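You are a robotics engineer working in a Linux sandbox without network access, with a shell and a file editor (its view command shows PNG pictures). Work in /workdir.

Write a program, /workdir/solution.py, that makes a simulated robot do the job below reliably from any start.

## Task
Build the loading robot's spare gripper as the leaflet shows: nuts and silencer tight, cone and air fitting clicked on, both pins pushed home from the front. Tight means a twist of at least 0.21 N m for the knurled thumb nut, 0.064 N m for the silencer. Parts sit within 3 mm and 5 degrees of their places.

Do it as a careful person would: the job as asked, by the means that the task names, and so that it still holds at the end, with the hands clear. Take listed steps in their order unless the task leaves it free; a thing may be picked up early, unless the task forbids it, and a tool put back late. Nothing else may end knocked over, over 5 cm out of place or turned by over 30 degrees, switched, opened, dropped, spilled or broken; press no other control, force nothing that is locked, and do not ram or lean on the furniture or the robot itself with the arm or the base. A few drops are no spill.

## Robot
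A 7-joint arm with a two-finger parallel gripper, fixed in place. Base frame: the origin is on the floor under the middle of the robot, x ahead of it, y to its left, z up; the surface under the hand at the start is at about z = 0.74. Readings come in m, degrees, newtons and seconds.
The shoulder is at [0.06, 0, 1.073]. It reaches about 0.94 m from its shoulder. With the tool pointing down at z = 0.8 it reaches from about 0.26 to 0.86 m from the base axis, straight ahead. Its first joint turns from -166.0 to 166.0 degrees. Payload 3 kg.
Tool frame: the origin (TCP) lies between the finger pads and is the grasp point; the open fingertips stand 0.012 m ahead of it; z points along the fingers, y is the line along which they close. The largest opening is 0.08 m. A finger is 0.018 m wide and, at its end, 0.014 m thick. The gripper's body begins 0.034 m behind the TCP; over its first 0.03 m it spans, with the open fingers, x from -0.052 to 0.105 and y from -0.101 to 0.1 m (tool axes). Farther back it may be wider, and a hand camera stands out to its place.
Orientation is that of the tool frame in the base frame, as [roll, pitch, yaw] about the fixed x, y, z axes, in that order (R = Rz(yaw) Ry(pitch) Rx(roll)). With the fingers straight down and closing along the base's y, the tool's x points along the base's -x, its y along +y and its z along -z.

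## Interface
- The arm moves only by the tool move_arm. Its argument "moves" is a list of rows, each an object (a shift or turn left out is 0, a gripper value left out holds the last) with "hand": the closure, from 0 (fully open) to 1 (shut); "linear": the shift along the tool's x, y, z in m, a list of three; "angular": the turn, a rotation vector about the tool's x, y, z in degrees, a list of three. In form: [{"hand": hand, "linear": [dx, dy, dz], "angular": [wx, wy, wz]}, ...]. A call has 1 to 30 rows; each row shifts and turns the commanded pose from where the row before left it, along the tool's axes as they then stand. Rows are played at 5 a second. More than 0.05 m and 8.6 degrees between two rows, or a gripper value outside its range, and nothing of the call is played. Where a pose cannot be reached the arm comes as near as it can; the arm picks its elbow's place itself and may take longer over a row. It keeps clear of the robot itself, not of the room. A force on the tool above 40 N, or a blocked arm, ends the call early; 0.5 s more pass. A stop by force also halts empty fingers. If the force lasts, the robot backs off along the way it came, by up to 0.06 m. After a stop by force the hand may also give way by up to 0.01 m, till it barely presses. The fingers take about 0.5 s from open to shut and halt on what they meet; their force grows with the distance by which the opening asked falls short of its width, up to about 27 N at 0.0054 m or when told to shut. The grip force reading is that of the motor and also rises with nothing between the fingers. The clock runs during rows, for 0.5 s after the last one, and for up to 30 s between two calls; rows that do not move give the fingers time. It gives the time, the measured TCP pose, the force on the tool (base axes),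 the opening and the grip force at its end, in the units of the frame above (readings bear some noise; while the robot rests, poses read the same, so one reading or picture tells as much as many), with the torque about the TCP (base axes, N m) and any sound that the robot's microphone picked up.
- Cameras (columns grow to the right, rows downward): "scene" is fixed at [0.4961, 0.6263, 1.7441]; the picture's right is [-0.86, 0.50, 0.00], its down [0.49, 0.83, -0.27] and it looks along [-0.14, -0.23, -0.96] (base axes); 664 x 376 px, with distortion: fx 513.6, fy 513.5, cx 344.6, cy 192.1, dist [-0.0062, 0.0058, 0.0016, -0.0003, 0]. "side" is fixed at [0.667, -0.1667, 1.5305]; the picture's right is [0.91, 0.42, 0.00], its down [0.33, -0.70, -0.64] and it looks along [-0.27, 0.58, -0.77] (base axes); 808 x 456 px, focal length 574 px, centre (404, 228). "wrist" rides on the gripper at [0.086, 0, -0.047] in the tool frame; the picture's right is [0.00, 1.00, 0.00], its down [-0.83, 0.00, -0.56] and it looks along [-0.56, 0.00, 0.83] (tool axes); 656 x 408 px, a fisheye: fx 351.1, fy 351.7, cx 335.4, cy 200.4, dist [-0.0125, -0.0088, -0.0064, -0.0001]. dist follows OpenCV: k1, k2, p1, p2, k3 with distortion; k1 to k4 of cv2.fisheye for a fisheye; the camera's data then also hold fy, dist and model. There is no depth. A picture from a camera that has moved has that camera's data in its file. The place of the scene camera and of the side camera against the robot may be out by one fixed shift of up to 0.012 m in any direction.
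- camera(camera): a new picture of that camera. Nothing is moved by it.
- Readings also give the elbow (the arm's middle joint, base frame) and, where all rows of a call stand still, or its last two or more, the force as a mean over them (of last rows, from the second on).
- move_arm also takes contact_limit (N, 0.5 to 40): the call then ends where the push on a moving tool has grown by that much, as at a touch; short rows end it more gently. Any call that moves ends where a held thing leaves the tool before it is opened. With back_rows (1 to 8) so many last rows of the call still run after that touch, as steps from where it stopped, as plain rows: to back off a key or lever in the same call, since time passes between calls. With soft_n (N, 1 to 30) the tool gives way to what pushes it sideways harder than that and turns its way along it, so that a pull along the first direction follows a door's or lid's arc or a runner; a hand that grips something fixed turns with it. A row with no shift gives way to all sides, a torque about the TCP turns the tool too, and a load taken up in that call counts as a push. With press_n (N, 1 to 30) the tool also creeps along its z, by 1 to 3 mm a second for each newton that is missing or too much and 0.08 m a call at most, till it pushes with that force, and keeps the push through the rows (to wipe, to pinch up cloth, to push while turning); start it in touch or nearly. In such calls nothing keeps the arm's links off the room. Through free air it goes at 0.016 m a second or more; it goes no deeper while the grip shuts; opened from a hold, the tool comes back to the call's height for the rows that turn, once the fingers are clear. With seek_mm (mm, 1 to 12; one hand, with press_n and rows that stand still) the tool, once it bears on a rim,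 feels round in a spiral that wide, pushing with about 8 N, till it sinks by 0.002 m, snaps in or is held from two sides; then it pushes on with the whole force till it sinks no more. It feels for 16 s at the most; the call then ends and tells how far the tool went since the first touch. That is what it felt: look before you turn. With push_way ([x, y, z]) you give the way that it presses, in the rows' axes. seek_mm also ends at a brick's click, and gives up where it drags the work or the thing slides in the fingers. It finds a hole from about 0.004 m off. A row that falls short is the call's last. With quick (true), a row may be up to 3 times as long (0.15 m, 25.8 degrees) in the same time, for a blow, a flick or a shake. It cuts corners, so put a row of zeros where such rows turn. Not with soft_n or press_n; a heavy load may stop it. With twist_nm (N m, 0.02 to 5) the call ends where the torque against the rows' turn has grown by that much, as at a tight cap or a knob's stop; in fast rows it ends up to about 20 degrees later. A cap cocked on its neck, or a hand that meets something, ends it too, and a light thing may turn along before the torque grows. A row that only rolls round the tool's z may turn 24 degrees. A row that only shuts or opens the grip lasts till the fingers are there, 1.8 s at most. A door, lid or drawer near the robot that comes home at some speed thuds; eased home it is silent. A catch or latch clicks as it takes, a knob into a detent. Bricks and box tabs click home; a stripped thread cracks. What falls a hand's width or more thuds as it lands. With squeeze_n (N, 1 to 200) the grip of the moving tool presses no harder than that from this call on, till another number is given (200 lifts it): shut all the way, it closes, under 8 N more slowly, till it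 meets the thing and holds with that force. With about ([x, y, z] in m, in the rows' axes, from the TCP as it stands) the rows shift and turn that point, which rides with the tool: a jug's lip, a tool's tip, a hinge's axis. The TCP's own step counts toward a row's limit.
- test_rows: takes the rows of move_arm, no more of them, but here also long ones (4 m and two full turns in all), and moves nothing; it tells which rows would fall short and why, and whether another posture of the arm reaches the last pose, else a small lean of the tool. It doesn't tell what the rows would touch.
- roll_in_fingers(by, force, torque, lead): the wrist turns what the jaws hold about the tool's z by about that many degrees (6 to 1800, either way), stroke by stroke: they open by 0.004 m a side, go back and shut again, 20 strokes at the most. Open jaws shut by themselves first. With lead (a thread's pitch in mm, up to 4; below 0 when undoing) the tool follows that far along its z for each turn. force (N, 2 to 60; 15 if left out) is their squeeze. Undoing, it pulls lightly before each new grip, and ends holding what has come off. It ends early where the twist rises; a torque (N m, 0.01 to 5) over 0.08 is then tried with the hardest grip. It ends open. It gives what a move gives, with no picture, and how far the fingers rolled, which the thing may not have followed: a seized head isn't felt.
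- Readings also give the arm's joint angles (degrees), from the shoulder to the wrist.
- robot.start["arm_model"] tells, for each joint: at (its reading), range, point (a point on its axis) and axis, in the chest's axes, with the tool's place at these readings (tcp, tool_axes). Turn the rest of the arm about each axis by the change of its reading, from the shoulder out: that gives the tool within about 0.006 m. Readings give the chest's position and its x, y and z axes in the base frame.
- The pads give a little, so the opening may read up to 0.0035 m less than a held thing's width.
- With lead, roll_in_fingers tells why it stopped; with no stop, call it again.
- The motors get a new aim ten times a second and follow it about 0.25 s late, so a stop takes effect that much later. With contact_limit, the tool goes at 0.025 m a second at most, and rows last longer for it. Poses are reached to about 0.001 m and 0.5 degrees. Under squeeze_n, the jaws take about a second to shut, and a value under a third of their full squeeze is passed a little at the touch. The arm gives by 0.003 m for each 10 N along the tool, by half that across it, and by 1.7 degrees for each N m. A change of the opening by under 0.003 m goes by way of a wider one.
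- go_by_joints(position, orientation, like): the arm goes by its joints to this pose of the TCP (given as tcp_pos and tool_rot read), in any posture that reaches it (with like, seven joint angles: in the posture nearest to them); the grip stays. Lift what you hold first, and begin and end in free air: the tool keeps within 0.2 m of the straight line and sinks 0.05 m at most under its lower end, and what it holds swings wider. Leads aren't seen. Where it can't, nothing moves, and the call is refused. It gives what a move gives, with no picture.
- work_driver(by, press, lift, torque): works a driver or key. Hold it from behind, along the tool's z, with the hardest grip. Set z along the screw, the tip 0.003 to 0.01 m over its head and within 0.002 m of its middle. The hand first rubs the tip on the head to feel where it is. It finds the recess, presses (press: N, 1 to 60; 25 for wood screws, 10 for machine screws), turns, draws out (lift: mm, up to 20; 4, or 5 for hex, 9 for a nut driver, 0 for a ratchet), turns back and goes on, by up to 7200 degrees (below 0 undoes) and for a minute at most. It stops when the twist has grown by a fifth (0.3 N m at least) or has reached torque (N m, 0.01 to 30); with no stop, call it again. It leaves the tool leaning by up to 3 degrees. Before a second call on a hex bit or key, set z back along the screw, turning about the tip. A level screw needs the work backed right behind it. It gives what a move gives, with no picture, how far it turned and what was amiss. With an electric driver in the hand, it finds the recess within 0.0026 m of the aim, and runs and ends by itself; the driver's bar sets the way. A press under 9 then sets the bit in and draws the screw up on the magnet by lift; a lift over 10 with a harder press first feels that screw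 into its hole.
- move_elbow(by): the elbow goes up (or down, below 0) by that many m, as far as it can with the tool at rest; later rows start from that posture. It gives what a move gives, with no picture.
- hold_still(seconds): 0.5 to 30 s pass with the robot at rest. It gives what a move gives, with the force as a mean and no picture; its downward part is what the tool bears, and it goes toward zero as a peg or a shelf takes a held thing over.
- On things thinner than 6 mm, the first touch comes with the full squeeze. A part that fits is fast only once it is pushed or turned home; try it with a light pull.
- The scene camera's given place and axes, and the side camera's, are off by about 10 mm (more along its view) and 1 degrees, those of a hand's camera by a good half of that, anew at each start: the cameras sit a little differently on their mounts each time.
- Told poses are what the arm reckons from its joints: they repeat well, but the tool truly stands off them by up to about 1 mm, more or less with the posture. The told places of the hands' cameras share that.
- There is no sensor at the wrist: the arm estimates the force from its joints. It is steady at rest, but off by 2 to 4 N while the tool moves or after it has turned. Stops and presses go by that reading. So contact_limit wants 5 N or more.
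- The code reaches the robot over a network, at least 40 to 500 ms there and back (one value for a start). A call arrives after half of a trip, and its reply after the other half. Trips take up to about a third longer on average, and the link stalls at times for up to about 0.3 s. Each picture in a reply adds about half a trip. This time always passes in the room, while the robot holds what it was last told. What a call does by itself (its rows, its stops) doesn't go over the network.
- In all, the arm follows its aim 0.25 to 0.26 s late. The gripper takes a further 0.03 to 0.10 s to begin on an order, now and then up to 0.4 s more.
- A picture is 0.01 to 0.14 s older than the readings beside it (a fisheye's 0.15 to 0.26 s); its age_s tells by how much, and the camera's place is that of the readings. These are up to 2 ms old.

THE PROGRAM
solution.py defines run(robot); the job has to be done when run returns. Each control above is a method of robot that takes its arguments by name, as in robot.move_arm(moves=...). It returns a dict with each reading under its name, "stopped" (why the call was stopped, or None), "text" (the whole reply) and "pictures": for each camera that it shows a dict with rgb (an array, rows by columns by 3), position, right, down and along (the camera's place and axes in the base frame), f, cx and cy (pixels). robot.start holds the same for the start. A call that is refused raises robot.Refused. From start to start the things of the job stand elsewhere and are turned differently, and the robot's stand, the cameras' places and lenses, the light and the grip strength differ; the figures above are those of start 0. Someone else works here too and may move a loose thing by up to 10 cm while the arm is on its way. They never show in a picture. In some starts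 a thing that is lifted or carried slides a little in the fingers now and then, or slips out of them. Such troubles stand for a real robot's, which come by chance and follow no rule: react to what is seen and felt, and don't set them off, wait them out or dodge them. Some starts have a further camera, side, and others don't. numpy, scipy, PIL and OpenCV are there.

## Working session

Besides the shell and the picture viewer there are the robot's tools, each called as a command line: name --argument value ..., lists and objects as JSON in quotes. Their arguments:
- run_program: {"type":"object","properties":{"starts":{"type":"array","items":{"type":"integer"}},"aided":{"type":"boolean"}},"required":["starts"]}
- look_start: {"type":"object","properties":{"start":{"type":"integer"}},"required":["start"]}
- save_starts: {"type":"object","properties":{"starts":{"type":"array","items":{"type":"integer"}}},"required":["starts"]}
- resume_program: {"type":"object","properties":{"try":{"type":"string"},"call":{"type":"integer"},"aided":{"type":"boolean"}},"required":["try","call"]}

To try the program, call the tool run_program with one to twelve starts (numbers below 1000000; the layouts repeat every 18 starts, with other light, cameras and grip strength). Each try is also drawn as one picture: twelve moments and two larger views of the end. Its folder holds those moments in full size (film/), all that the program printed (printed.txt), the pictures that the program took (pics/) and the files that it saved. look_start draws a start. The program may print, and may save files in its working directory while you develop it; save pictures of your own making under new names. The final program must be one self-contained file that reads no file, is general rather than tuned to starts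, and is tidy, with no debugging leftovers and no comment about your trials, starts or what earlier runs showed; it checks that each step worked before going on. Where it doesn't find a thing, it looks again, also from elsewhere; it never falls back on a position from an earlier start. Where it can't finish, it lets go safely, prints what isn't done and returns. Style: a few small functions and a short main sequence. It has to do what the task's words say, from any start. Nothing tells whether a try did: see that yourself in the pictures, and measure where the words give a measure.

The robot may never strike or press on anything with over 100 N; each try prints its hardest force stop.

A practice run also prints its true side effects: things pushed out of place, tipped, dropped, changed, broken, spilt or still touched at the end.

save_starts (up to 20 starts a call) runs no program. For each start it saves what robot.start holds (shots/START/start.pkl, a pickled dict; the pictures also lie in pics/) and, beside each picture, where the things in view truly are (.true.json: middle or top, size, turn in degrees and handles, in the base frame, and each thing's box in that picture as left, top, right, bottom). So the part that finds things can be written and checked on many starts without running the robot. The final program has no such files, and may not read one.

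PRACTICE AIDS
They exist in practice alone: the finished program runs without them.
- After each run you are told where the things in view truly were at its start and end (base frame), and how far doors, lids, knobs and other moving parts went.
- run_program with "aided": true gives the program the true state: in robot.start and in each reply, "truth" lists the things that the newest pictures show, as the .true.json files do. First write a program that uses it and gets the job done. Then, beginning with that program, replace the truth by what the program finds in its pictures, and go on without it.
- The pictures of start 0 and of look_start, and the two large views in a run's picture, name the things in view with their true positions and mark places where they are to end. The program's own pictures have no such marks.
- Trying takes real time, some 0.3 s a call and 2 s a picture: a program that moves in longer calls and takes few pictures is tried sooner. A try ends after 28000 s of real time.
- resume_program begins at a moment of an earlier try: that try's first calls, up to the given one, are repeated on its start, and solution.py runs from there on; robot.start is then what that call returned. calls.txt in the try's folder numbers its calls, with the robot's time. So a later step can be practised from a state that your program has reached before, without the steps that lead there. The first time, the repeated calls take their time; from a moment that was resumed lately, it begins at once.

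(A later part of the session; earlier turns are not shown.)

```bash
cd /workdir; cat src/a_geom.py src/b_parts.py src/c_view.py
```

```text
"""Builds the spare gripper as its leaflet shows. Lengths are in mm and angles in degrees.

The wrist camera finds the base and the parts by laying their shapes on its pictures. Each step of the leaflet then
fetches a part, feels it into its place, makes it fast, and looks whether it is there; see build() at the end.
"""
import contextlib
import copy
import functools
import itertools
import operator
from collections import Counter, namedtuple

import cv2
import numpy as np
from scipy.ndimage import maximum_filter1d
from scipy.optimize import least_squares
from scipy.spatial import ConvexHull, cKDTree
from scipy.spatial.transform import Rotation

X, Y, Z = np.eye(3)
COLOURS = ('', 'blue', 'red', 'brass', 'bronze', 'orange', 'black', 'grey', 'white', 'cream', 'paper')


class Trouble(Exception):
    """A step that did not work."""


# ---------------------------------------------------------------- poses

def shift(x=0.0, y=0.0, z=0.0):
    T = np.eye(4)
    T[:3, 3] = x, y, z
    return T


def turn(x=0.0, y=0.0, z=0.0):
    T = np.eye(4)
    T[:3, :3] = Rotation.from_rotvec([x, y, z], degrees=True).as_matrix()
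    return T


def frame(axes, origin):
    T = shift(*origin)
    T[:3, :3] = axes
    return T


def nudge(v):
    """The pose given by three shifts and a rotation vector."""
    return shift(*v[:3]) @ turn(*v[3:6])


def gap(A, B):
    """The shifts and rotation vector that lead from A to B, in A's axes."""
    T = np.linalg.inv(A) @ B
    return np.r_[T[:3, 3], Rotation.from_matrix(T[:3, :3]).as_rotvec(degrees=True)]


def carry(T, points):
    return np.asarray(points, float) @ T[:3, :3].T + T[:3, 3]


def unit(v):
    return v / np.maximum(np.linalg.norm(v, axis=-1, keepdims=True), 1e-9)


def heading(v):
    return np.degrees(np.arctan2(v[1], v[0]))


def wrap(angle, period=360.0):
    return (angle + period / 2) % period - period / 2


inv = np.linalg.inv
norm = np.linalg.norm


# ---------------------------------------------------------------- shapes

class Solid:
    """A convex body of one colour, with points along its edges."""

    def __init__(self, colour, corners):
        self.colour, self.corners = colour, np.asarray(corners, float)
        self.low, self.high, hull = self.corners.min(0), self.corners.max(0), ConvexHull(self.corners)
        self.planes = np.unique(hull.equations.round(5), axis=0)
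        normal, rows = hull.equations[:, :3], []
        for f, k in itertools.product(range(len(normal)), range(3)):
            g = hull.neighbors[f, k]
            if g > f and normal[f] @ normal[g] < 0.9999:
                a, b = self.corners[np.delete(hull.simplices[f], k)]
                n = max(1, round(norm(b - a) / 2.5))
                rows += [np.r_[a + (b - a) * (i + 0.5) / n, unit(b - a), normal[f], normal[g]] for i in range(n)]
        self.edges = np.reshape(rows, (-1, 4, 3))
        self.faces, self.volume = self.corners[hull.simplices], hull.volume

    def skin(self, cell):
        """Points all over the surface."""
        points = []
        for a, b, c in self.faces:
            u, v = np.meshgrid(*[np.linspace(0, 1, int(norm(p - a) / cell) + 2) for p in (b, c)])
            points.append(a + np.outer(u[u + v <= 1], b - a) + np.outer(v[u + v <= 1], c - a))
        points = np.vstack(points)
        return points[np.unique((points / cell).round(), axis=0, return_index=True)[1]]

    def core(self, cell):
        """Points all round, a little under the surface."""
        middle = self.corners.mean(0)
        return middle + (self.skin(cell) - middle) * np.maximum(1 - 5 / (self.high - self.low), 0.4)

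    def distance(self, points):
        return (points @ self.planes[:, :3].T + self.planes[:, 3]).max(-1)

    def clearance(self, points, far):
        """How near the nearest of the points comes, up to far."""
        for k in (2, 0, 1):
            points = points[(points[:, k] > self.low[k] - far) & (points[:, k] < self.high[k] + far)]
        return self.distance(points).min(initial=far)

    def crossing(self, points, eye, margin=-0.05):
        """At what share of the way from each point to the eye this body is left behind; 0 if it is not in the way."""
        outside = points @ self.planes[:, :3].T + self.planes[:, 3] - margin
        rate = (eye - points) @ self.planes[:, :3].T
        t = -outside / np.where(abs(rate) < 1e-9, 1e-9, rate)
        enter, leave = np.where(rate < 0, t, 0).max(1), np.where(rate >= 0, t, 1).min(1)
        return leave * (enter < leave)


def circle(radius, z=0.0, n=32):
    a = np.arange(n) * 2 * np.pi / n
    return np.c_[radius * np.cos(a), radius * np.sin(a), np.full(n, z)]


def lathe(colour, *profile, at=np.eye(4)):
    """A turned body from (radius, height) pairs."""
    return Solid(colour, carry(at, np.vstack([circle(r, z) for r, z in profile])))


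def block(colour, xs, ys, zs):
    return Solid(colour, list(itertools.product(xs, ys, zs)))


def rim(radius, at):
    """Edge points of a circle on a flat face, such as the mouth of a hole."""
    out = circle(1.0, n=int(np.clip(radius * 3, 16, 48)))
    up = np.tile(at[:3, 2], (len(out), 1))
    return np.stack([carry(at, out * radius), np.cross(up, out @ at[:3, :3].T), up, np.zeros_like(up)], 1)


def girdle(radius, z):
    """Edge points of a line round a turned body."""
    out = circle(1.0)
    return np.stack([out * radius + z * Z, np.cross(Z, out), out, 0 * out], 1)


def seam(a, b, normal):
    """Edge points of a straight line on a flat face."""
    a, b = np.array(a, float), np.array(b, float)
    return np.array([[point, unit(b - a), normal, 0 * normal] for point in np.linspace(a, b, round(norm(b - a)))])


def mass_of(solids):
    return np.average([s.corners.mean(0) for s in solids], 0, [s.volume for s in solids])


class Shape:
    """A part, as convex bodies and the rims of its holes. One can see into a bore from the top."""

    def __init__(self, solids, rims=(), bore=0):
        self.solids, self.bore = solids, bore
        self.edges = np.concatenate([s.edges for s in solids] + list(rims))
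        colours = [COLOURS.index(s.colour) for s in solids for _ in s.edges]
        self.colours = np.pad(colours, (0, len(self.edges) - len(colours)))
        self.corners = np.vstack([s.corners for s in solids])
        cells = [np.clip(max(s.high - s.low) / 30, 1.5, 8) for s in solids]
        self.skin = np.vstack([s.skin(cell) for s, cell in zip(solids, cells)])
        self.core = np.vstack([s.core(2 * cell) for s, cell in zip(solids, cells)])
        self.mass, self.volume = mass_of(solids), sum(s.volume for s in solids)
        self.middle = (self.corners.min(0) + self.corners.max(0)) / 2
        self.flip = shift(*self.middle) @ turn(x=180) @ shift(*-self.middle)

    def contains(self, points):
        inside = np.min([s.distance(points) for s in self.solids], axis=0) < 0.5
        return inside & (norm(points[:, :2], axis=1) >= self.bore - 1)

    def hides(self, points, eye):
        hidden = np.any([s.crossing(points, eye) for s in self.solids], axis=0)
        if self.bore:
            mouth = points + (eye - points) * (self.corners[:, 2].max() - points[:, 2:]) / (eye[2] - points[:, 2:])
            hidden &= np.maximum(norm(mouth[:, :2], axis=1), norm(points[:, :2], axis=1)) > self.bore - 1
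        return hidden

    def seen_from(self, eye):
        """The edge points that the eye sees: which they are, and whether each lies on the outline."""
        point, _, a, b = self.edges.transpose(1, 0, 2)
        sight = unit(eye - point)
        fa, fb = (a * sight).sum(1), (b * sight).sum(1)
        flat = self.colours == 0
        outline = ((fa > 0) != (fb > 0)) & ~flat
        crease = (fa > 0.25) & (flat | (fb > 0.25) & ((a * b).sum(1) < 0.5))
        index = np.flatnonzero(outline | crease)
        index = index[~self.hides(point[index], eye)]
        return index, outline[index]


# ---------------------------------------------------------------- the kit
# A part goes in along its -z. The base's origin is under its boss, on its top face; its front is -y.

def chamfered(colour, x, y, *profile):
    """A bar from its half widths and (inset, height) pairs."""
    return Solid(colour, [(sx * (x - by), sy * (y - by), z) for sx in SIDES for sy in SIDES for by, z in profile])


SIDES = (-1, 1)
BENCH = -32.0
PORT_X, PORT_Y, STUD_X, POCKET_X = 60.0, -54.0, 80.0, 31.0

BASE = Shape(
    [block('grey', (-96, 96), (-72, 36), (-22, 0)), block('grey', (-113.5, 113.5), (-79.5, 48.5), (BENCH, -22)),
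     lathe('grey', (18.4, 0), (18.4, 14.5), (15.5, 17.5))]
    + [lathe('grey', (7, 0), (7, 67), at=shift(s * STUD_X)) for s in SIDES]
    + [lathe('grey', (3.9, 67), (3.9, 88.8), (2.5, 90.3), at=shift(s * STUD_X)) for s in SIDES],
    [rim(r, shift(s * PORT_X, PORT_Y)) for s in SIDES for r in (4.3, 9.1, 12.0)])
PLATE = block('white', (-96, 96), (-72, 36), (-1, 0.1))

SHAPES = {
    'fitting': Shape([lathe('brass', (3, 0), (3.9, 1.5), (3.9, 8.8)), lathe('brass', (7.9, 8.8), (7.9, 15.2)),
                      lathe('black', (7.4, 15.2), (7.4, 31.2)), lathe('blue', (8.5, 31.2), (8.5, 35.6))],
                     [rim(2.8, shift(z=35.6))]),
    'silencer': Shape([lathe('brass', (3, 0), (3.9, 1.5), (3.9, 8.8)), lathe('brass', (8.5, 8.8), (8.5, 20.8)),
                       lathe('bronze', (7.4, 20.8), (6, 37), (4, 39))]),
    'collar': Shape([lathe('black', (25.3, 0), (25.3, 8))], [rim(19, shift(z=8)), rim(19, turn(x=180))]),
    'barrel': Shape([lathe('blue', (23.4, 0), (23.4, 58))], [rim(19, shift(z=58)), rim(19, turn(x=180))], bore=19),
    'piston': Shape([lathe('grey', (16.5, 0), (18.4, 2), (18.4, 14)), lathe('grey', (5.7, 14), (5.7, 110), (3.7, 112))],
                    [girdle(18.4, z) for z in (6.2, 9.4)]),
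    'spring': Shape([lathe('red', (10.2, 0.8), (10.2, 31.2))]),
    'head': Shape([block('orange', (-96.2, 96.2), (-22, 22), (0, 13.7))]
                  + [block('orange', (s * 18.5, s * 43.6), (-22, 22), (13.7, 36)) for s in SIDES],
                  [rim(9.4, shift(z=13.7))] + [rim(4.7, shift(s * STUD_X, 0, 13.7)) for s in SIDES]
                  + [rim(3.6, shift(s * POCKET_X, t * 22, 25) @ turn(x=-90 * t)) for s in SIDES for t in SIDES]),
    'nut': Shape([lathe('brass', (9, 0), (9, 7.2)), lathe('brass', (14.1, 7.2), (14.1, 20.6))],
                 [rim(4.3, shift(z=20.6)), rim(4.3, turn(x=180))]),
    'bush': Shape([lathe('brass', (8.8, 0), (8.8, 12)), lathe('brass', (12.3, 12), (12.3, 37.4))],
                  [rim(6, shift(z=37.4)), rim(6, turn(x=180))]),
    'cone': Shape([lathe('black', (12, 0), (12, 17.7), (5.4, 27.6))]),
    'jaw': Shape([chamfered('grey', 5.9, 11.9, (1, 0), (0, 2), (0, 22.2)),
                  chamfered('grey', 4, 16, (0, 22.2), (0, 81.3), (1.5, 84.2))],
                 [rim(3.5, shift(0, t * 11.9, 11) @ turn(x=-90 * t)) for t in SIDES]),
    'pin': Shape([lathe('grey', (1, 0), (2.9, 4.9), (2.9, 47.9)), lathe('red', (7.5, 47.9), (7.5, 74.4))]),
    'pad': Shape([block('black', (-8.4, 8.4), (-20.4, 20.4), (0, 33.8))]),
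    'stand': Shape([block('cream', (-105, 105), (-31.7, 31.7), (0, 4))]
                   + [block('cream', (x - 12, x + 12), (-18, 18), (4, 20)) for x in (-80, -20)]
                   + [lathe('cream', (10.5, 4), (10.5, 15.8), at=shift(x)) for x in (35, 85)]),
    'rack': Shape([block('cream', (-55, 55), (-40, 40), (0, 8))]
                  + [block('cream', (s * 22, s * 38), (19, 28), (8, 13)) for s in SIDES]
                  + [block('cream', (x - 1.5, x + 1.5), (-30, -16), (8, 10.5)) for x in (-37.5, -22.5, 22.5, 37.5)]),
    'leaflet': Shape([Solid('paper', [(sx * 210, y + 0.55 * up, 0.835 * up)
                                      for sx in SIDES for y in (0, 3) for up in (0, 300)])]),
    'base': Shape(BASE.solids + [PLATE]),
}
KIT = dict(fitting=1, silencer=1, collar=1, barrel=1, piston=1, spring=1, head=1, nut=2, bush=1, cone=1,
           jaw=2, pin=2, pad=2)
FLAT_SIDED = ('head', 'jaw', 'pad')
EITHER_END_UP = ('collar', 'barrel', 'spring')


class Thing:
    def __init__(self, kind, pose, score=1.0):
        self.kind, self.shape, self.pose, self.score = kind, SHAPES[kind], pose, score

    @property
    def middle(self):
        return carry(self.pose, self.shape.middle)

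    def overlaps(self, other):
        return other.shape.contains(carry(inv(other.pose) @ self.pose, self.shape.core)).mean() > 0.15


# ---------------------------------------------------------------- pictures

def sample(image, pixels):
    flat = np.asarray(pixels, np.float32).reshape(-1, 2)
    rows = np.vstack([flat, np.zeros((1000 - len(flat) % 1000, 2), np.float32)]).reshape(-1, 1000, 2)
    values = cv2.remap(image, rows, None, cv2.INTER_CUBIC, borderMode=cv2.BORDER_CONSTANT)
    return values.reshape((-1,) + image.shape[2:])[:len(flat)].reshape(pixels.shape[:-1] + image.shape[2:])


def ramp(x, low, high):
    return np.clip((x - low) / (high - low), 0, 1)


def stains_of(rgb, mat):
    """For each of COLOURS, how much each pixel has it. Hues and brightness count against the mat's near by."""
    r, g, b = np.moveaxis(np.log((rgb + 8) / (mat + 8), dtype=np.float32), 2, 0)
    warmth, pallor, light = r - b, (r + b) / 2 - g, (r + g + b) / 3
    bare = np.float32((abs(warmth) < 0.08) & (abs(pallor) < 0.035) & (light > -0.6))
    light -= cv2.blur(light * bare, (151, 151)) / (cv2.blur(bare, (151, 151)) + 0.02)
    warm, ruddy, plain = ramp(warmth, 0.32, 0.5), ramp(pallor, 0.22, 0.36), ramp(abs(warmth), 0.45, 0.25)
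    yellowish, pale = ramp(pallor + 0.2 * warmth, 0.18, 0.1), ramp(pallor, 0.025, 0.06) * plain
    maps = {'': 0 * light,
            'blue': ramp(-warmth, 0.25, 0.55),
            'red': warm * ruddy,
            'brass': warm * yellowish,
            'bronze': warm * (1 - ruddy) * ramp(warmth, 1.2, 1.0),
            'orange': ramp(warmth, 0.45, 0.7) * (1 - ruddy) * (1 - yellowish),
            'black': np.maximum(pale * ramp(light, -0.35, -0.65), plain * ramp(light, -0.55, -0.85)),
            'grey': pale * ramp(warmth, 0.11, 0.05) * ramp(light, -1.05, -0.8),
            'white': pale * ramp(light, 0.05, 0.2),
            'cream': pale * ramp(warmth, 0.05, 0.11) * ramp(light, -0.7, -0.45),
            'paper': pale * ramp(light, -0.7, -0.45)}
    return np.array([255 * maps[colour] for colour in COLOURS], np.uint8)


class View:
    """A picture of the wrist camera. Its true pose is the told one times the mount's error."""

    def __init__(self, picture, opening, mount, mat):
        self.picture, self.opening = picture, opening
        axes = Rotation.from_matrix(np.c_[picture['right'], picture['down'], picture['along']]).as_matrix()
        self.told = frame(axes, np.array(picture['position']) * 1000)
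        self.pose = self.told @ mount
        self.focal = np.array([picture['f'], picture['fy']])
        self.centre = np.array([picture['cx'], picture['cy']])
        self.bend = np.r_[picture['dist'][::-1], 1]
        rgb = cv2.GaussianBlur(picture['rgb'].astype(np.float32), (0, 0), 0.6)
        self.tone = 2 * rgb - rgb.mean(2, keepdims=True)
        self.stains = stains_of(cv2.GaussianBlur(rgb, (0, 0), 0.6), mat)
        self.free = self.beside_fingers(opening, CAMERA @ mount)
        self.screens = []

    def beside_fingers(self, opening, camera):
        """A mask of the pixels that show the room."""
        free = np.zeros(self.tone.shape[:2], np.uint8)
        free[3:-3, 3:-3] = 1
        rows, columns = np.indices(free.shape)
        free[np.hypot(columns - self.centre[0], rows - self.centre[1]) > 0.96 * self.focal[0]] = 0
        for finger in finger_corners(opening, 1.0):
            cv2.fillConvexPoly(free, cv2.convexHull(self.pixels(carry(inv(camera), finger)).astype(np.int32)), 0)
        return free

    def unmasked(self):
        view = copy.copy(self)
        view.free = np.ones_like(self.free)
        return view

    def among(self, things, point):
        """The same picture, in which those of the things that stand near a point may hide something."""
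        view = copy.copy(self)
        view.screens = [thing for thing in things if 0 < norm(thing.middle - point) < 160]
        return view

    def hides(self, point):
        eye = self.pose[:3, 3]
        return first_hits(self.screens, point[None], eye)[0][0] < norm(point - eye)

    def blank_plate(self, base):
        """Keeps the base's bright plate from counting as grey."""
        outline = cv2.convexHull(self.project(carry(base, PLATE.edges[:, 0])).astype(np.int32))
        plate = cv2.fillConvexPoly(np.zeros_like(self.free), outline, 1)
        grey = self.stains[COLOURS.index('grey')]
        np.minimum(grey, 255 - plate * self.stains[COLOURS.index('white')], out=grey)

    def pixels(self, points):
        """Where points given in the camera's frame show."""
        r = np.hypot(points[..., 0], points[..., 1])
        angle = np.minimum(np.arctan2(r, points[..., 2]), 1.35)
        bent = angle * np.polyval(self.bend, angle * angle) / np.maximum(r, 1e-9)
        return self.centre + self.focal * points[..., :2] * bent[..., None]

    def project(self, points):
        return self.pixels(carry(inv(self.pose), points))

    def cells(self, pixels):
        """The row and column of each pixel."""
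        return tuple(np.clip(pixels[..., 1 - k] + 0.5, 0, self.free.shape[k] - 1).astype(int) for k in (0, 1))

    def shows(self, pixels):
        return self.free[self.cells(pixels)] > 0

    def stain(self, colour, points):
        """How much each point has the colour (an index into COLOURS), and whether it is in sight."""
        cells = self.cells(self.project(points))
        return self.stains[(colour,) + cells] / 255, self.free[cells] > 0

    def nearness(self, points):
        """How much the picture counts at each point."""
        return np.minimum(300 / norm(points - self.pose[:3, 3], axis=-1), 1.2) ** 4

    def lacks(self, thing):
        """Whether the bare mat shows where a thing near by should be."""
        pixels = self.project(carry(thing.pose, thing.shape.skin[::5]))
        in_sight = norm(thing.middle - self.pose[:3, 3]) < 400 and self.shows(pixels).mean() > 0.7
        return in_sight and self.stains.max(0)[self.cells(pixels[self.shows(pixels)])].mean() < 80

    def edges_of(self, shape, T):
        """The edge points in sight of a shape posed at T in the camera's frame, and whether each is on its outline."""
        index, outer = shape.seen_from(inv(T)[:3, 3])
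        for screen in self.screens:
            into = inv(screen.pose) @ self.pose
            keep = ~screen.shape.hides(carry(into @ T, shape.edges[index, 0]), into[:3, 3])
            index, outer = index[keep], outer[keep]
        return index, outer

    def outline(self, shape, T):
        """The same as indices, pixels and normals."""
        index, _ = self.edges_of(shape, T)
        point, tangent = shape.edges[index, 0], shape.edges[index, 1]
        at = self.pixels(carry(T, point))
        along = unit(self.pixels(carry(T, point + 0.1 * tangent)) - at)
        return index, at, np.c_[-along[:, 1], along[:, 0]]

    def edges_near(self, shape, T, reach):
        """The picture's edges within reach of a shape's: index, pixel, normal and weight of each."""
        index, at, normal = self.outline(shape, T)
        steps = np.arange(-reach - 1, reach + 1.01, 0.5)
        line = at[:, None] + steps[:, None] * normal[:, None]
        keep = self.shows(line).all(1)
        index, at, normal = index[keep], at[keep], normal[keep]
        profile = sample(self.tone, line[keep])
        slope = norm(profile[:, 2:] - profile[:, :-2], axis=2)
        before, here, after, steps = slope[:, :-2], slope[:, 1:-1], slope[:, 2:], steps[2:-2]
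        peak = (here >= before) & (here > after)
        best = np.arange(len(at)), (np.sqrt(here) * peak * np.exp(-0.85 * (steps / reach) ** 2)).argmax(1)
        bulge = np.minimum(before[best] - 2 * here[best] + after[best], -1e-6)
        offset = steps[best[1]] + np.clip(0.25 * (before[best] - after[best]) / bulge, -0.5, 0.5)
        return index, at + offset[:, None] * normal, normal, np.clip((here[best] - 4) / 20, 0, 1) * peak[best]


def fit(place, spread, reaches=(5, 3, 2, 1.5, 1.5)):
    """Lays shapes on the pictures' edges. place(x) lists (view, shape, pose in the camera's frame).

    x starts at zero and is expected within spread. Returns x and the share of edge points that agree.
    """
    x, prior = np.zeros(len(spread)), 1 / np.square(spread)
    for reach in reaches:
        found = [view.edges_near(shape, T, reach) for view, shape, T in place(x)]
        clear = np.concatenate([edge[3] for edge in found])

        def misses(x):
            return np.concatenate([((view.pixels(carry(T, shape.edges[i, 0])) - at) * normal).sum(1)
                                   for (view, shape, T), (i, at, normal, _) in zip(place(x), found)])

        miss = misses(x)
        J = np.array([(misses(x + 0.01 * e) - miss) / 0.01 for e in np.eye(len(x))]).T
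        step = np.zeros(len(x))
        for _ in range(6):
            weight = clear / (1 + ((miss + J @ step) / (0.3 * reach)) ** 2)
            step = -np.linalg.solve(J.T * weight @ J + np.diag(prior), J.T @ (weight * miss) + prior * x)
        x = x + step
    return x, np.sum((abs(miss + J @ step) < 0.9) & (clear > 0.15)) / max(len(miss), 12)


def colour_match(views, shape, T, offsets=np.zeros((1, 3)), band=1.6):
    """For each offset of a shape from T: how much of its colour lies just inside its outline, and just outside."""
    inside, outside, count = np.zeros((3, len(offsets)))
    for view in views:
        eye = (inv(T) @ view.pose)[:3, 3]
        index, outer = view.edges_of(shape, inv(view.pose) @ T)
        index = index[outer][::1 + outer.sum() // 50]
        point, tangent, a, b = shape.edges[index].transpose(1, 0, 2)
        out = band * unit(np.cross(tangent, point - eye))
        out *= np.sign((out * (a + b)).sum(1, keepdims=True))
        keep = ~shape.hides(eye + 3 * (point + out - eye), eye)
        (within, seen), (without, clear) = [
            view.stain(shape.colours[index[keep]], carry(T, (point + s * out)[keep]) + offsets[:, None]) for s in SIDES]
        seen &= clear
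        inside, outside, count = inside + (within * seen).sum(1), outside + (without * seen).sum(1), count + seen.sum(1)
    return inside / (count + 3), outside / (count + 3)
```

```bash
cd /workdir; cat src/d_arm.py src/g_steps.py src/h_plan.py
```

```text
# ---------------------------------------------------------------- the arm

DOWN = turn(y=180)
CAMERA = shift(85.85, 0, -47.35) @ turn(y=-34.2) @ turn(z=90)
SHOULDER = np.array([60.0, 0.0, 1073.0])
BENCH_GUESS = 740.0
FULL_OPENING = 80.0
EMPTY = 3.5  # an opening under which the fingers hold nothing
GIVE = 0.33  # how far the arm yields to each newton


def finger_corners(opening, margin=0.0):
    """The corners of the convex pieces of both fingers, in the tool's frame."""
    sections = ((12, 9, 0, 11), (-12, 9, 0, 15), (-36, 11, 2, 27))
    return [np.array([(sx * (x + margin), side * (opening / 2 + y), z + margin) for z, x, inner, outer in piece
                      for sx in SIDES for y in (inner - margin, outer + margin)])
            for side in SIDES for piece in (sections[:2], sections[1:])]


def hand_at(point, yaw, tilt=0.0):
    """The tool at a point, fingers down, its camera facing yaw; tilt swings the fingers that way."""
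    return shift(*point) @ turn(z=yaw) @ turn(y=-tilt) @ DOWN


def looking_at(point, distance, yaw, tilt=0.0):
    T = hand_at(point, yaw, tilt)
    return shift(*(point - carry(T @ CAMERA, [0, 0, distance]))) @ T


def raised(T, z):
    return shift(z=max(z - T[2, 3], 0)) @ T


def bearing(point):
    return heading(point - SHOULDER)


def out_at(azimuth, radius, z):
    return carry(shift(*SHOULDER[:2]) @ turn(z=azimuth), [radius, 0, z])


def within(point, nearest, farthest):
    """The point, moved toward or away from the robot into a ring round it."""
    return out_at(bearing(point), np.clip(norm((point - SHOULDER)[:2]), nearest, farthest), point[2])


def wrist_roll(T):
    """How far the hand is turned from the middle of the last joint's range."""
    return wrap(heading((T[1, 1] - T[0, 0], -T[1, 0] - T[0, 1])) - bearing(T[:3, 3]) - 45)


def yaw_of(T):
    return wrist_roll(T) + bearing(T[:3, 3]) + 45


def between(A, B, step, swing):
    """Poses on the straight way from A to B, turning the way round that the wrist allows."""
    ends = [np.r_[T[:3, 3], yaw_of(T), gap(turn(z=yaw_of(T)), T @ DOWN)[3:]] for T in (A, B)]
    way = ends[1] - ends[0]
    n = max(1, int(np.ceil(max(norm(way[:3]) / step, norm(way[3:]) / swing))))
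    return [shift(*v[:3]) @ turn(z=v[3]) @ turn(*v[4:]) @ DOWN for v in np.linspace(*ends, n + 1)[1:]]


def rows_through(start, targets, step=48.0, swing=8.2):
    poses = [start]
    for target in targets:
        poses += between(poses[-1], target, step, swing)
    gaps = [gap(A, B) for A, B in zip(poses, poses[1:])]
    return [{'linear': (g[:3] / 1000).tolist(), 'angular': g[3:].tolist()} for g in gaps]


class Arm:
    """Moves the tool by absolute poses and keeps the latest readings."""

    def __init__(self, robot):
        self.robot, self.mount, self.mat = robot, np.eye(4), np.array([120.0, 135.0, 115.0])
        self.sounds = ''
        self.read(robot.start)

    def read(self, reply):
        """Takes in a reply; True if its call ran to the end."""
        self.pose = frame(Rotation.from_euler('xyz', reply['tool_rot'], degrees=True).as_matrix(),
                          np.array(reply['tcp_pos']) * 1000)
        self.opening, self.joints = reply['gripper_width'] * 1000, reply['joint angles']
        self.holds = reply['grip_force'] > 10 and self.opening > EMPTY
        self.force = np.array(reply.get('mean force', reply['wrist_force']))
        self.sounds += ''.join(line for line in reply.get('text', '').split('\n') if line.startswith('heard'))
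        return not reply.get('stopped')

    def play(self, rows, **options):
        """False if something ended the rows early."""
        return all(self.read(self.robot.move_arm(moves=rows[first:first + 30], **options))
                   for first in range(0, len(rows), 30))

    def move(self, *targets, step=48.0, rest=1, **options):
        """Goes through the targets; False if it did not get to the last one."""
        done = self.play(rows_through(self.pose, targets, step) + [{}] * rest, **options)
        return done and abs(gap(self.pose, targets[-1])).max() < 8

    def roll(self, angle, **options):
        """Turns the tool about its own z."""
        count = int(abs(angle) // 23) + 1
        return self.play([{'angular': [0, 0, angle / count]}] * count, **options)

    def feel(self, *targets, step=2.0):
        """Goes slowly through the targets; False if it touched something on the way."""
        return self.move(*targets, step=step, contact_limit=6 if step < 3 else 8)

    def press(self, way, force, *targets, **options):
        """Pushes along a way in the base frame, through the targets if any, and then eases off."""
        rows = rows_through(self.pose, targets) or [{}] * 7
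        self.play(rows, press_n=force, push_way=(way @ self.pose[:3, :3]).round(4).tolist(), **options)
        self.move(shift(*way * min(self.force @ way, 0) * GIVE) @ self.pose)

    def settle(self, target):
        """Takes out what the last move left of the way to the target."""
        for _ in range(2):
            if abs(target - self.pose)[:3, 3].max() > 0.6 or abs(gap(self.pose, target)[3:]).max() > 0.5:
                self.move(target)

    def resists_pull(self):
        """Whether what the fingers hold stays down under a light pull; if it does, the pull is taken off again."""
        before = self.pose[2, 3]
        self.move(shift(z=4) @ self.pose, step=2, rest=2)
        resists = self.pose[2, 3] - before < 2.2
        if resists:
            self.move(shift(z=-4) @ self.pose, step=2)
        return resists

    def straighten(self, target):
        """If the elbow has strayed sideways, brings it back on a way high over the bench toward the target."""
        if abs(self.joints[2]) > 22:
            azimuth, height = bearing(target[:3, 3]), BENCH_GUESS + 340
            self.move(raised(self.pose, height))
            pose = hand_at(out_at(azimuth, 480, height), yaw_of(target))
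            angles = Rotation.from_matrix(pose[:3, :3]).as_euler('xyz', degrees=True)
            with contextlib.suppress(self.robot.Refused):
                self.read(self.robot.go_by_joints(position=(pose[:3, 3] / 1000).tolist(), orientation=angles.tolist(),
                                                  like=[azimuth, -10, 0, 131, 0, 59, -45 - wrist_roll(pose)]))

    def travel(self, target, height):
        """Up to the height, across and down to the target."""
        self.straighten(target)
        if not self.move(raised(self.pose, height), raised(target, height), target):
            raise Trouble('the arm did not get to where it was sent')

    def reaches(self, *targets):
        try:
            reply = self.robot.test_rows(moves=rows_through(self.pose, targets, 400.0, 45.0))
        except self.robot.Refused:
            return False
        return 'would fall short: row' not in reply['text']

    def grip(self, opening, squeeze=200):
        """Sets the fingers' opening; False if a force stopped them."""
        return self.play([{'hand': float(np.clip(1 - opening / FULL_OPENING, 0, 1))}], squeeze_n=squeeze)

    def view(self, picture, opening):
        return View(picture, opening, self.mount, self.mat)

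    def look(self):
        view = self.view(self.robot.camera(camera='wrist')['pictures']['wrist'], self.opening)
        self.pose = view.told @ inv(CAMERA)
        return view


# ---------------------------------------------------------------- the leaflet

# Over its seat, a part begins to go in at depth, is past all rims at snug, and gets to short by a plain push.
Step = namedtuple('Step', 'kind seat depth snug short')
STEPS = [Step('fitting', shift(-PORT_X, PORT_Y, -8.8), 9, 6, 0),
         Step('silencer', shift(PORT_X, PORT_Y, -8.8), 9, 6, 3.3),
         Step('collar', shift(z=0.3), 17.5, 6, 0),
         Step('barrel', shift(z=8.3), 9.5, 3.5, 0),
         Step('piston', shift(z=16.3), 50, 10, 0),
         Step('spring', shift(z=30.3), 98, 52, 42),
         Step('head', shift(z=67.3), 61, 8, 0),
         *[Step('nut', shift(s * STUD_X, 0, 81.3), 9, 8.8, 7.3) for s in SIDES],
         Step('bush', shift(z=69.3), 59, 6, 0),
         Step('cone', shift(z=114.3), 14, 6, 0),
         *[Step('jaw', shift(s * POCKET_X, 0, 81.1), 22, 8, 0) for s in SIDES],
         *[Step('pin', shift(s * POCKET_X, 25.2, 92.3) @ turn(x=90), 48, 6, 0) for s in SIDES],
         *[Step('pad', shift(s * POCKET_X, 0, 136.3), 30, 8, 0) for s in SIDES]]
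CLICKING = ('fitting', 'cone')

# The TCP's height on the seated part, the squeeze (N) at which the fingers slip on it, and the twist (N m) to feel.
Thread = namedtuple('Thread', 'height squeeze twist')
THREADS = {'silencer': Thread(28.5, 20, 0.1), 'nut': Thread(22, 30, 0.25)}
PITCH = 1.25
FASTENED = (*CLICKING, *THREADS)


# ---------------------------------------------------------------- choosing a grip

FINGER = Solid('', [(sx * x, y, z) for sx in SIDES
                    for z, x, ys in ((12.2, 9.2, (0, 14)), (-34, 11, (0, 27))) for y in ys])
BODY = [Solid('', [(sx * x, sy * 102, z) for sx in SIDES for sy in SIDES for z, x in ((-34, 19), (-108, 32))]),
        block('', (-53, -20), (-17, 17), (-84, -45)),
        Solid('', [(x, sy * 14, z) for sy in SIDES for x, z in ((74, -62), (96, -48), (110, -70), (88, -84))]),
        Solid('', [(x, sy * 6, z) for sy in SIDES for x, z in ((20, -93), (20, -104), (80, -68), (84, -79))]),
        Solid('', np.vstack([circle(r, z, 12) for r, z in ((46, -108), (94, -112), (94, -150))])),
        Solid('', np.vstack([circle(62, z, 12) for z in (-150, -280)]))]
FOREARM = Solid('', [(x + u, y, v) for x, y in ((0, -70), (0, 150), (-250, -70), (-250, 110))
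                     for u, v, _ in circle(66, n=12)])
BODY_CORNERS = np.vstack([solid.corners for solid in BODY])
HAND_SKIN = np.vstack([solid.skin(20) for solid in BODY] + finger_corners(FULL_OPENING) + finger_corners(0))
FOREARM_SKIN = FOREARM.skin(25)

# For each part: its width for fingers that close along its x and along its y, and the heights on it at which the
# TCP may lie. A part that stands upright is taken at the first of them.
GRIPS = {
    'fitting': [(None, 15.8, (24, 27, 20, 16, 12, 8, 5, 3))],
    'silencer': [(None, 17, (24, 22, 18, 14, 10, 6))],
    'collar': [(None, 50.6, (14, 4))],
    'barrel': [(None, 46.8, (46, 30))],
    'piston': [(None, 11.8, (99, 55, 42, 29))],
    'spring': [(None, 20.4, (30, 24, 16))],
    'head': [(25.1, 44, (33, 26))],
    'nut': [(None, 28.6, (20, 14))],
    'bush': [(None, 24.6, (34, 29, 22))],
    'cone': [(None, 24, (14, 9))],
    'jaw': [(8, 32, (73, 60, 46, 33)), (11.8, 23.8, (11,))],
    'pin': [(None, 15, (66, 71, 60, 54)), (None, 5.8, (36, 28, 20))],
    'pad': [(16.8, 40.8, (27, 17))],
}
SLACK = 9.0
TILTS = range(-180, 180, 5)
LEVERAGE = 7.5e5  # the volume times lever arm up to which a lying part does not swing in the fingers

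Plan = namedtuple('Plan', 'cost hand held width end grips')
cost_of = operator.itemgetter(0)


def lean(T):
    """How far the fingers point away from straight down."""
    return np.degrees(np.arccos(np.clip(-T[2, 2], -1, 1)))


def forearm_at(T):
    """Roughly where the forearm ends with the tool at T: x runs along it, y along the wrist's hinge."""
    flange = carry(T, [0, 0, -210])
    out = flange - SHOULDER
    span = norm(out) - 75
    slope = np.arcsin(out[2] / norm(out)) - np.arccos(np.clip((span ** 2 + 48200) / (786 * span), -1, 1)) - 0.21
    along = np.r_[np.cos(slope) * unit(out[:2]), np.sin(slope)]
    hinge = unit(np.cross(along, T[:3, 2]))
    return frame(np.c_[along, hinge, np.cross(along, hinge)], flange + 88 * np.cross(hinge, T[:3, 2]))


def alike(kind, pose):
    """The poses in which a part is just the same, turned about its axis."""
    if kind in FLAT_SIDED:
        return [pose, pose @ turn(z=180)]
    return [pose @ turn(z=heading(pose[2, :2]) + angle) for angle in range(0, 360, 15)]


def near(points, T):
    """The points that a hand at T may meet, thinned out beyond the fingers' reach."""
    distance = norm(points[:, :2] - T[:2, 3], axis=1)
    return np.vstack([points[distance < 75], points[(distance >= 75) & (distance < 330)][::3]])


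def crowding(T, width, obstacles, floor, own=np.zeros((0, 3))):
    """A cost that grows as the hand at T, open by SLACK or shut on a width, comes near to things.

    It is infinite where the hand would touch them. own are the points, in the tool's frame, of what it takes.
    """
    by_floor = carry(T, BODY_CORNERS)[:, 2].min() - floor
    if by_floor <= 3 or fingertip_height(T, width) < floor + 1.9:
        return np.inf
    points = carry(inv(T), obstacles)
    out = abs(points[:, 1]) - width / 2
    by_fingers = FINGER.clearance(np.c_[points[:, 0], out - np.clip(out, 0, SLACK / 2), points[:, 2]], 15)
    by_own = FINGER.clearance(np.c_[own[:, 0], abs(own[:, 1]) - (width + SLACK) / 2, own[:, 2]], 2)
    if min(by_fingers, by_own) < 1.2:
        return np.inf
    points = np.vstack([points[points[:, 2] < -10], own])
    by_body = min(by_floor, *(solid.clearance(points, 25) for solid in BODY))
    by_body = min(by_body, FOREARM.clearance(carry(inv(forearm_at(T)), obstacles[obstacles[:, 2] > T[2, 3]]), 25))
    return 6 * np.exp(-by_fingers / 3) + 10 * np.exp(-by_body / 7) if by_body > 3 else np.inf


def leaning(T):
    return 3 * (lean(T) > 4) + (lean(T) / 30) ** 2 if lean(T) < 62 else np.inf


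def strain(T):
    """A cost for leaning, for poses near the ends of the arm's range, and for a wrist that is bent backward."""
    (along, *_, wrist), roll = forearm_at(T)[:3].T, wrist_roll(T)
    span, bend = norm(wrist - SHOULDER), unit(np.cross(np.cross(Z, wrist - SHOULDER), along)) @ T[:3, 2]
    if abs(roll) > 145 or span > 716 or bend < -0.35:
        return np.inf
    return leaning(T) + norm([(roll + 25) / 130, max(span - 660, 255 - span, 0) / 20, min(bend, 0) / 0.08]) ** 2


def fingertip_height(T, width):
    return carry(T, FINGER.corners * [1, 0, 1])[:, 2].min() - abs(T[2, 1]) * (width / 2 + 18)


def holds(thing):
    """The ways for the fingers to close on a thing, as (cost, hand poses, skew, width).

    With a skew (a sideways lean and a yaw), the fingers come askew to a thing and turn it to suit them.
    """
    shape, flat, first = thing.shape, thing.kind in FLAT_SIDED, GRIPS[thing.kind][0][2][0]
    skews = [(0, 0), (0, -15), (0, 15), (-15, 0), (15, 0)][:5 if flat else 1 if stands(thing) else 3]
    poses = np.array(alike(thing.kind, thing.pose))
    for *widths, heights in GRIPS[thing.kind]:
        balanced = [z for z in heights if abs(z - shape.mass[2]) * shape.volume < LEVERAGE] or heights
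        heights = [z for z in heights if z == first] if thing.pose[2, 2] > 0.97 else balanced
        for z, yaw, tilt, skew in itertools.product(heights, range(0, 360 if flat else 1, 90), TILTS, skews):
            width, x = widths[yaw % 180 == 0], (POCKET_X if yaw % 180 else 27) * (thing.kind == 'head')
            hands = poses @ hand_at((x, 0, z), yaw, tilt)
            hands = hands[(hands[:, 2, 2] < -0.55) & (flat | (abs(hands[:, 2, 1]) < 0.12))]
            if width and len(hands) and (stands(thing) or not (any(skew) and tilt % 15)):
                awkward = (25 if stands(thing) else 8) * any(skew) + 12 * (x == POCKET_X)
                yield abs(z - first) / 8 + awkward, hands, skew, width


def pinches(thing):
    """The like for fingers that close on a thing from any side, which does to take it elsewhere."""
    skin, middle = carry(thing.pose, thing.shape.skin), carry(thing.pose, thing.shape.mass)
    middle[2] = max(middle[2], skin[:, 2].max() - 15)
    for yaw, tilt, aside in itertools.product(range(0, 360, 15), range(-45, 46, 15), (0, -6, 6)):
        T = hand_at(middle + aside * turn(z=yaw)[:3, 0], yaw, tilt)
        x, y, _ = carry(inv(T), skin).T
        y = y[abs(x) < 12]
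        if len(y) and np.ptp(y) + SLACK < FULL_OPENING:
            yield abs(aside) / 2 + np.ptp(y) / 5, [T @ shift(y=(y.min() + y.max()) / 2)], (0, 0), np.ptp(y)


def way_out(T):
    """The most upward direction in which the fingers at T slide off what is between them."""
    return unit(Z - T[2, 1] * T[:3, 1])


def best_grip(thing, hands, skew, width, obstacles, floor):
    """The cheapest of some hand poses on a thing, each raised as far as need be: (cost, pose, the same unskewed)."""
    best, own, upright = (np.inf, None, None), carry(thing.pose, thing.shape.skin[::3]), thing.pose[2, 2] > 0.97
    for T in itertools.takewhile(lambda T: strain(T) < best[0] + 1, sorted(hands, key=strain)):
        askew = turn(*(skew[0] * np.cross(T[:3, 1], Z) + skew[1] * Z) @ T[:3, :3])
        up, bite = way_out(T), (carry(T, FINGER.corners * [1, 0, 1]) - T[:3, 3]) @ -way_out(T)
        least, bite = (floor + 2 - fingertip_height(T, width)) / up[2], bite.max()
        for lift in np.arange(4 if upright else bite - 2.5, max(least, 0) - 0.1, -1.0):
            square = shift(*lift * up) @ T
            cost = strain(square @ askew) + (lift / 3 if upright else 12 * np.exp((lift - bite + 2) / 2.5))
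            cost += crowding(square @ askew, width, obstacles, floor, carry(inv(square), own))
            if np.isinf(cost) or upright and cost > best[0] + 1.4:
                break
            best = min(best, (cost, square @ askew, square), key=cost_of)
    return best


def best_end(held, width, ends, depth, obstacles, floor):
    """The cheapest of the end poses for a held part that comes to it from depth away along its z: (cost, end)."""
    best, hands = (np.inf, None), np.array(ends) @ inv(held)
    for cost, end in sorted(((strain(T), T @ held) for T in hands[hands[:, 2, 2] < -0.45]), key=cost_of):
        for by in (0, depth / 2):
            if cost < best[0]:
                cost += crowding(end @ shift(z=by) @ inv(held), width, obstacles, floor) / 2
        best = min(best, (cost, end), key=cost_of)
    return best


def plans(thing, ends, depth, obstacles, floor, grips=holds):
    """Ways to grip a thing, coming from above, and to bring it to one of the end poses, the cheapest first."""
    here, there, options, found = near(obstacles, thing.pose), near(obstacles, ends[0]), [], []
    for extra, hands, skew, width in grips(thing):
        last = min(np.array(ends) @ inv(thing.pose) @ hands[0], key=lambda T: T[2, 2])
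        options.append((extra + leaning(hands[0]) + leaning(last), extra, hands, skew, width))
    for least, extra, hands, skew, width in sorted(options, key=cost_of) + [(np.inf,) * 5]:
        found.sort(key=cost_of)
        while found and found[0].cost <= least + 2:
            yield found.pop(0)
        if np.isinf(least):
            return
        cost, hand, square = best_grip(thing, hands, skew, width, here, floor)
        if cost < np.inf and all(crowding(shift(z=z) @ hand, width, here, floor) < np.inf for z in range(25, 130, 20)):
            held = inv(square) @ thing.pose
            more, end = best_end(held, width, ends, depth, there, floor)
            found += [Plan(extra + cost + more, hand, held, width, end, grips)] * bool(np.isfinite(more))
```

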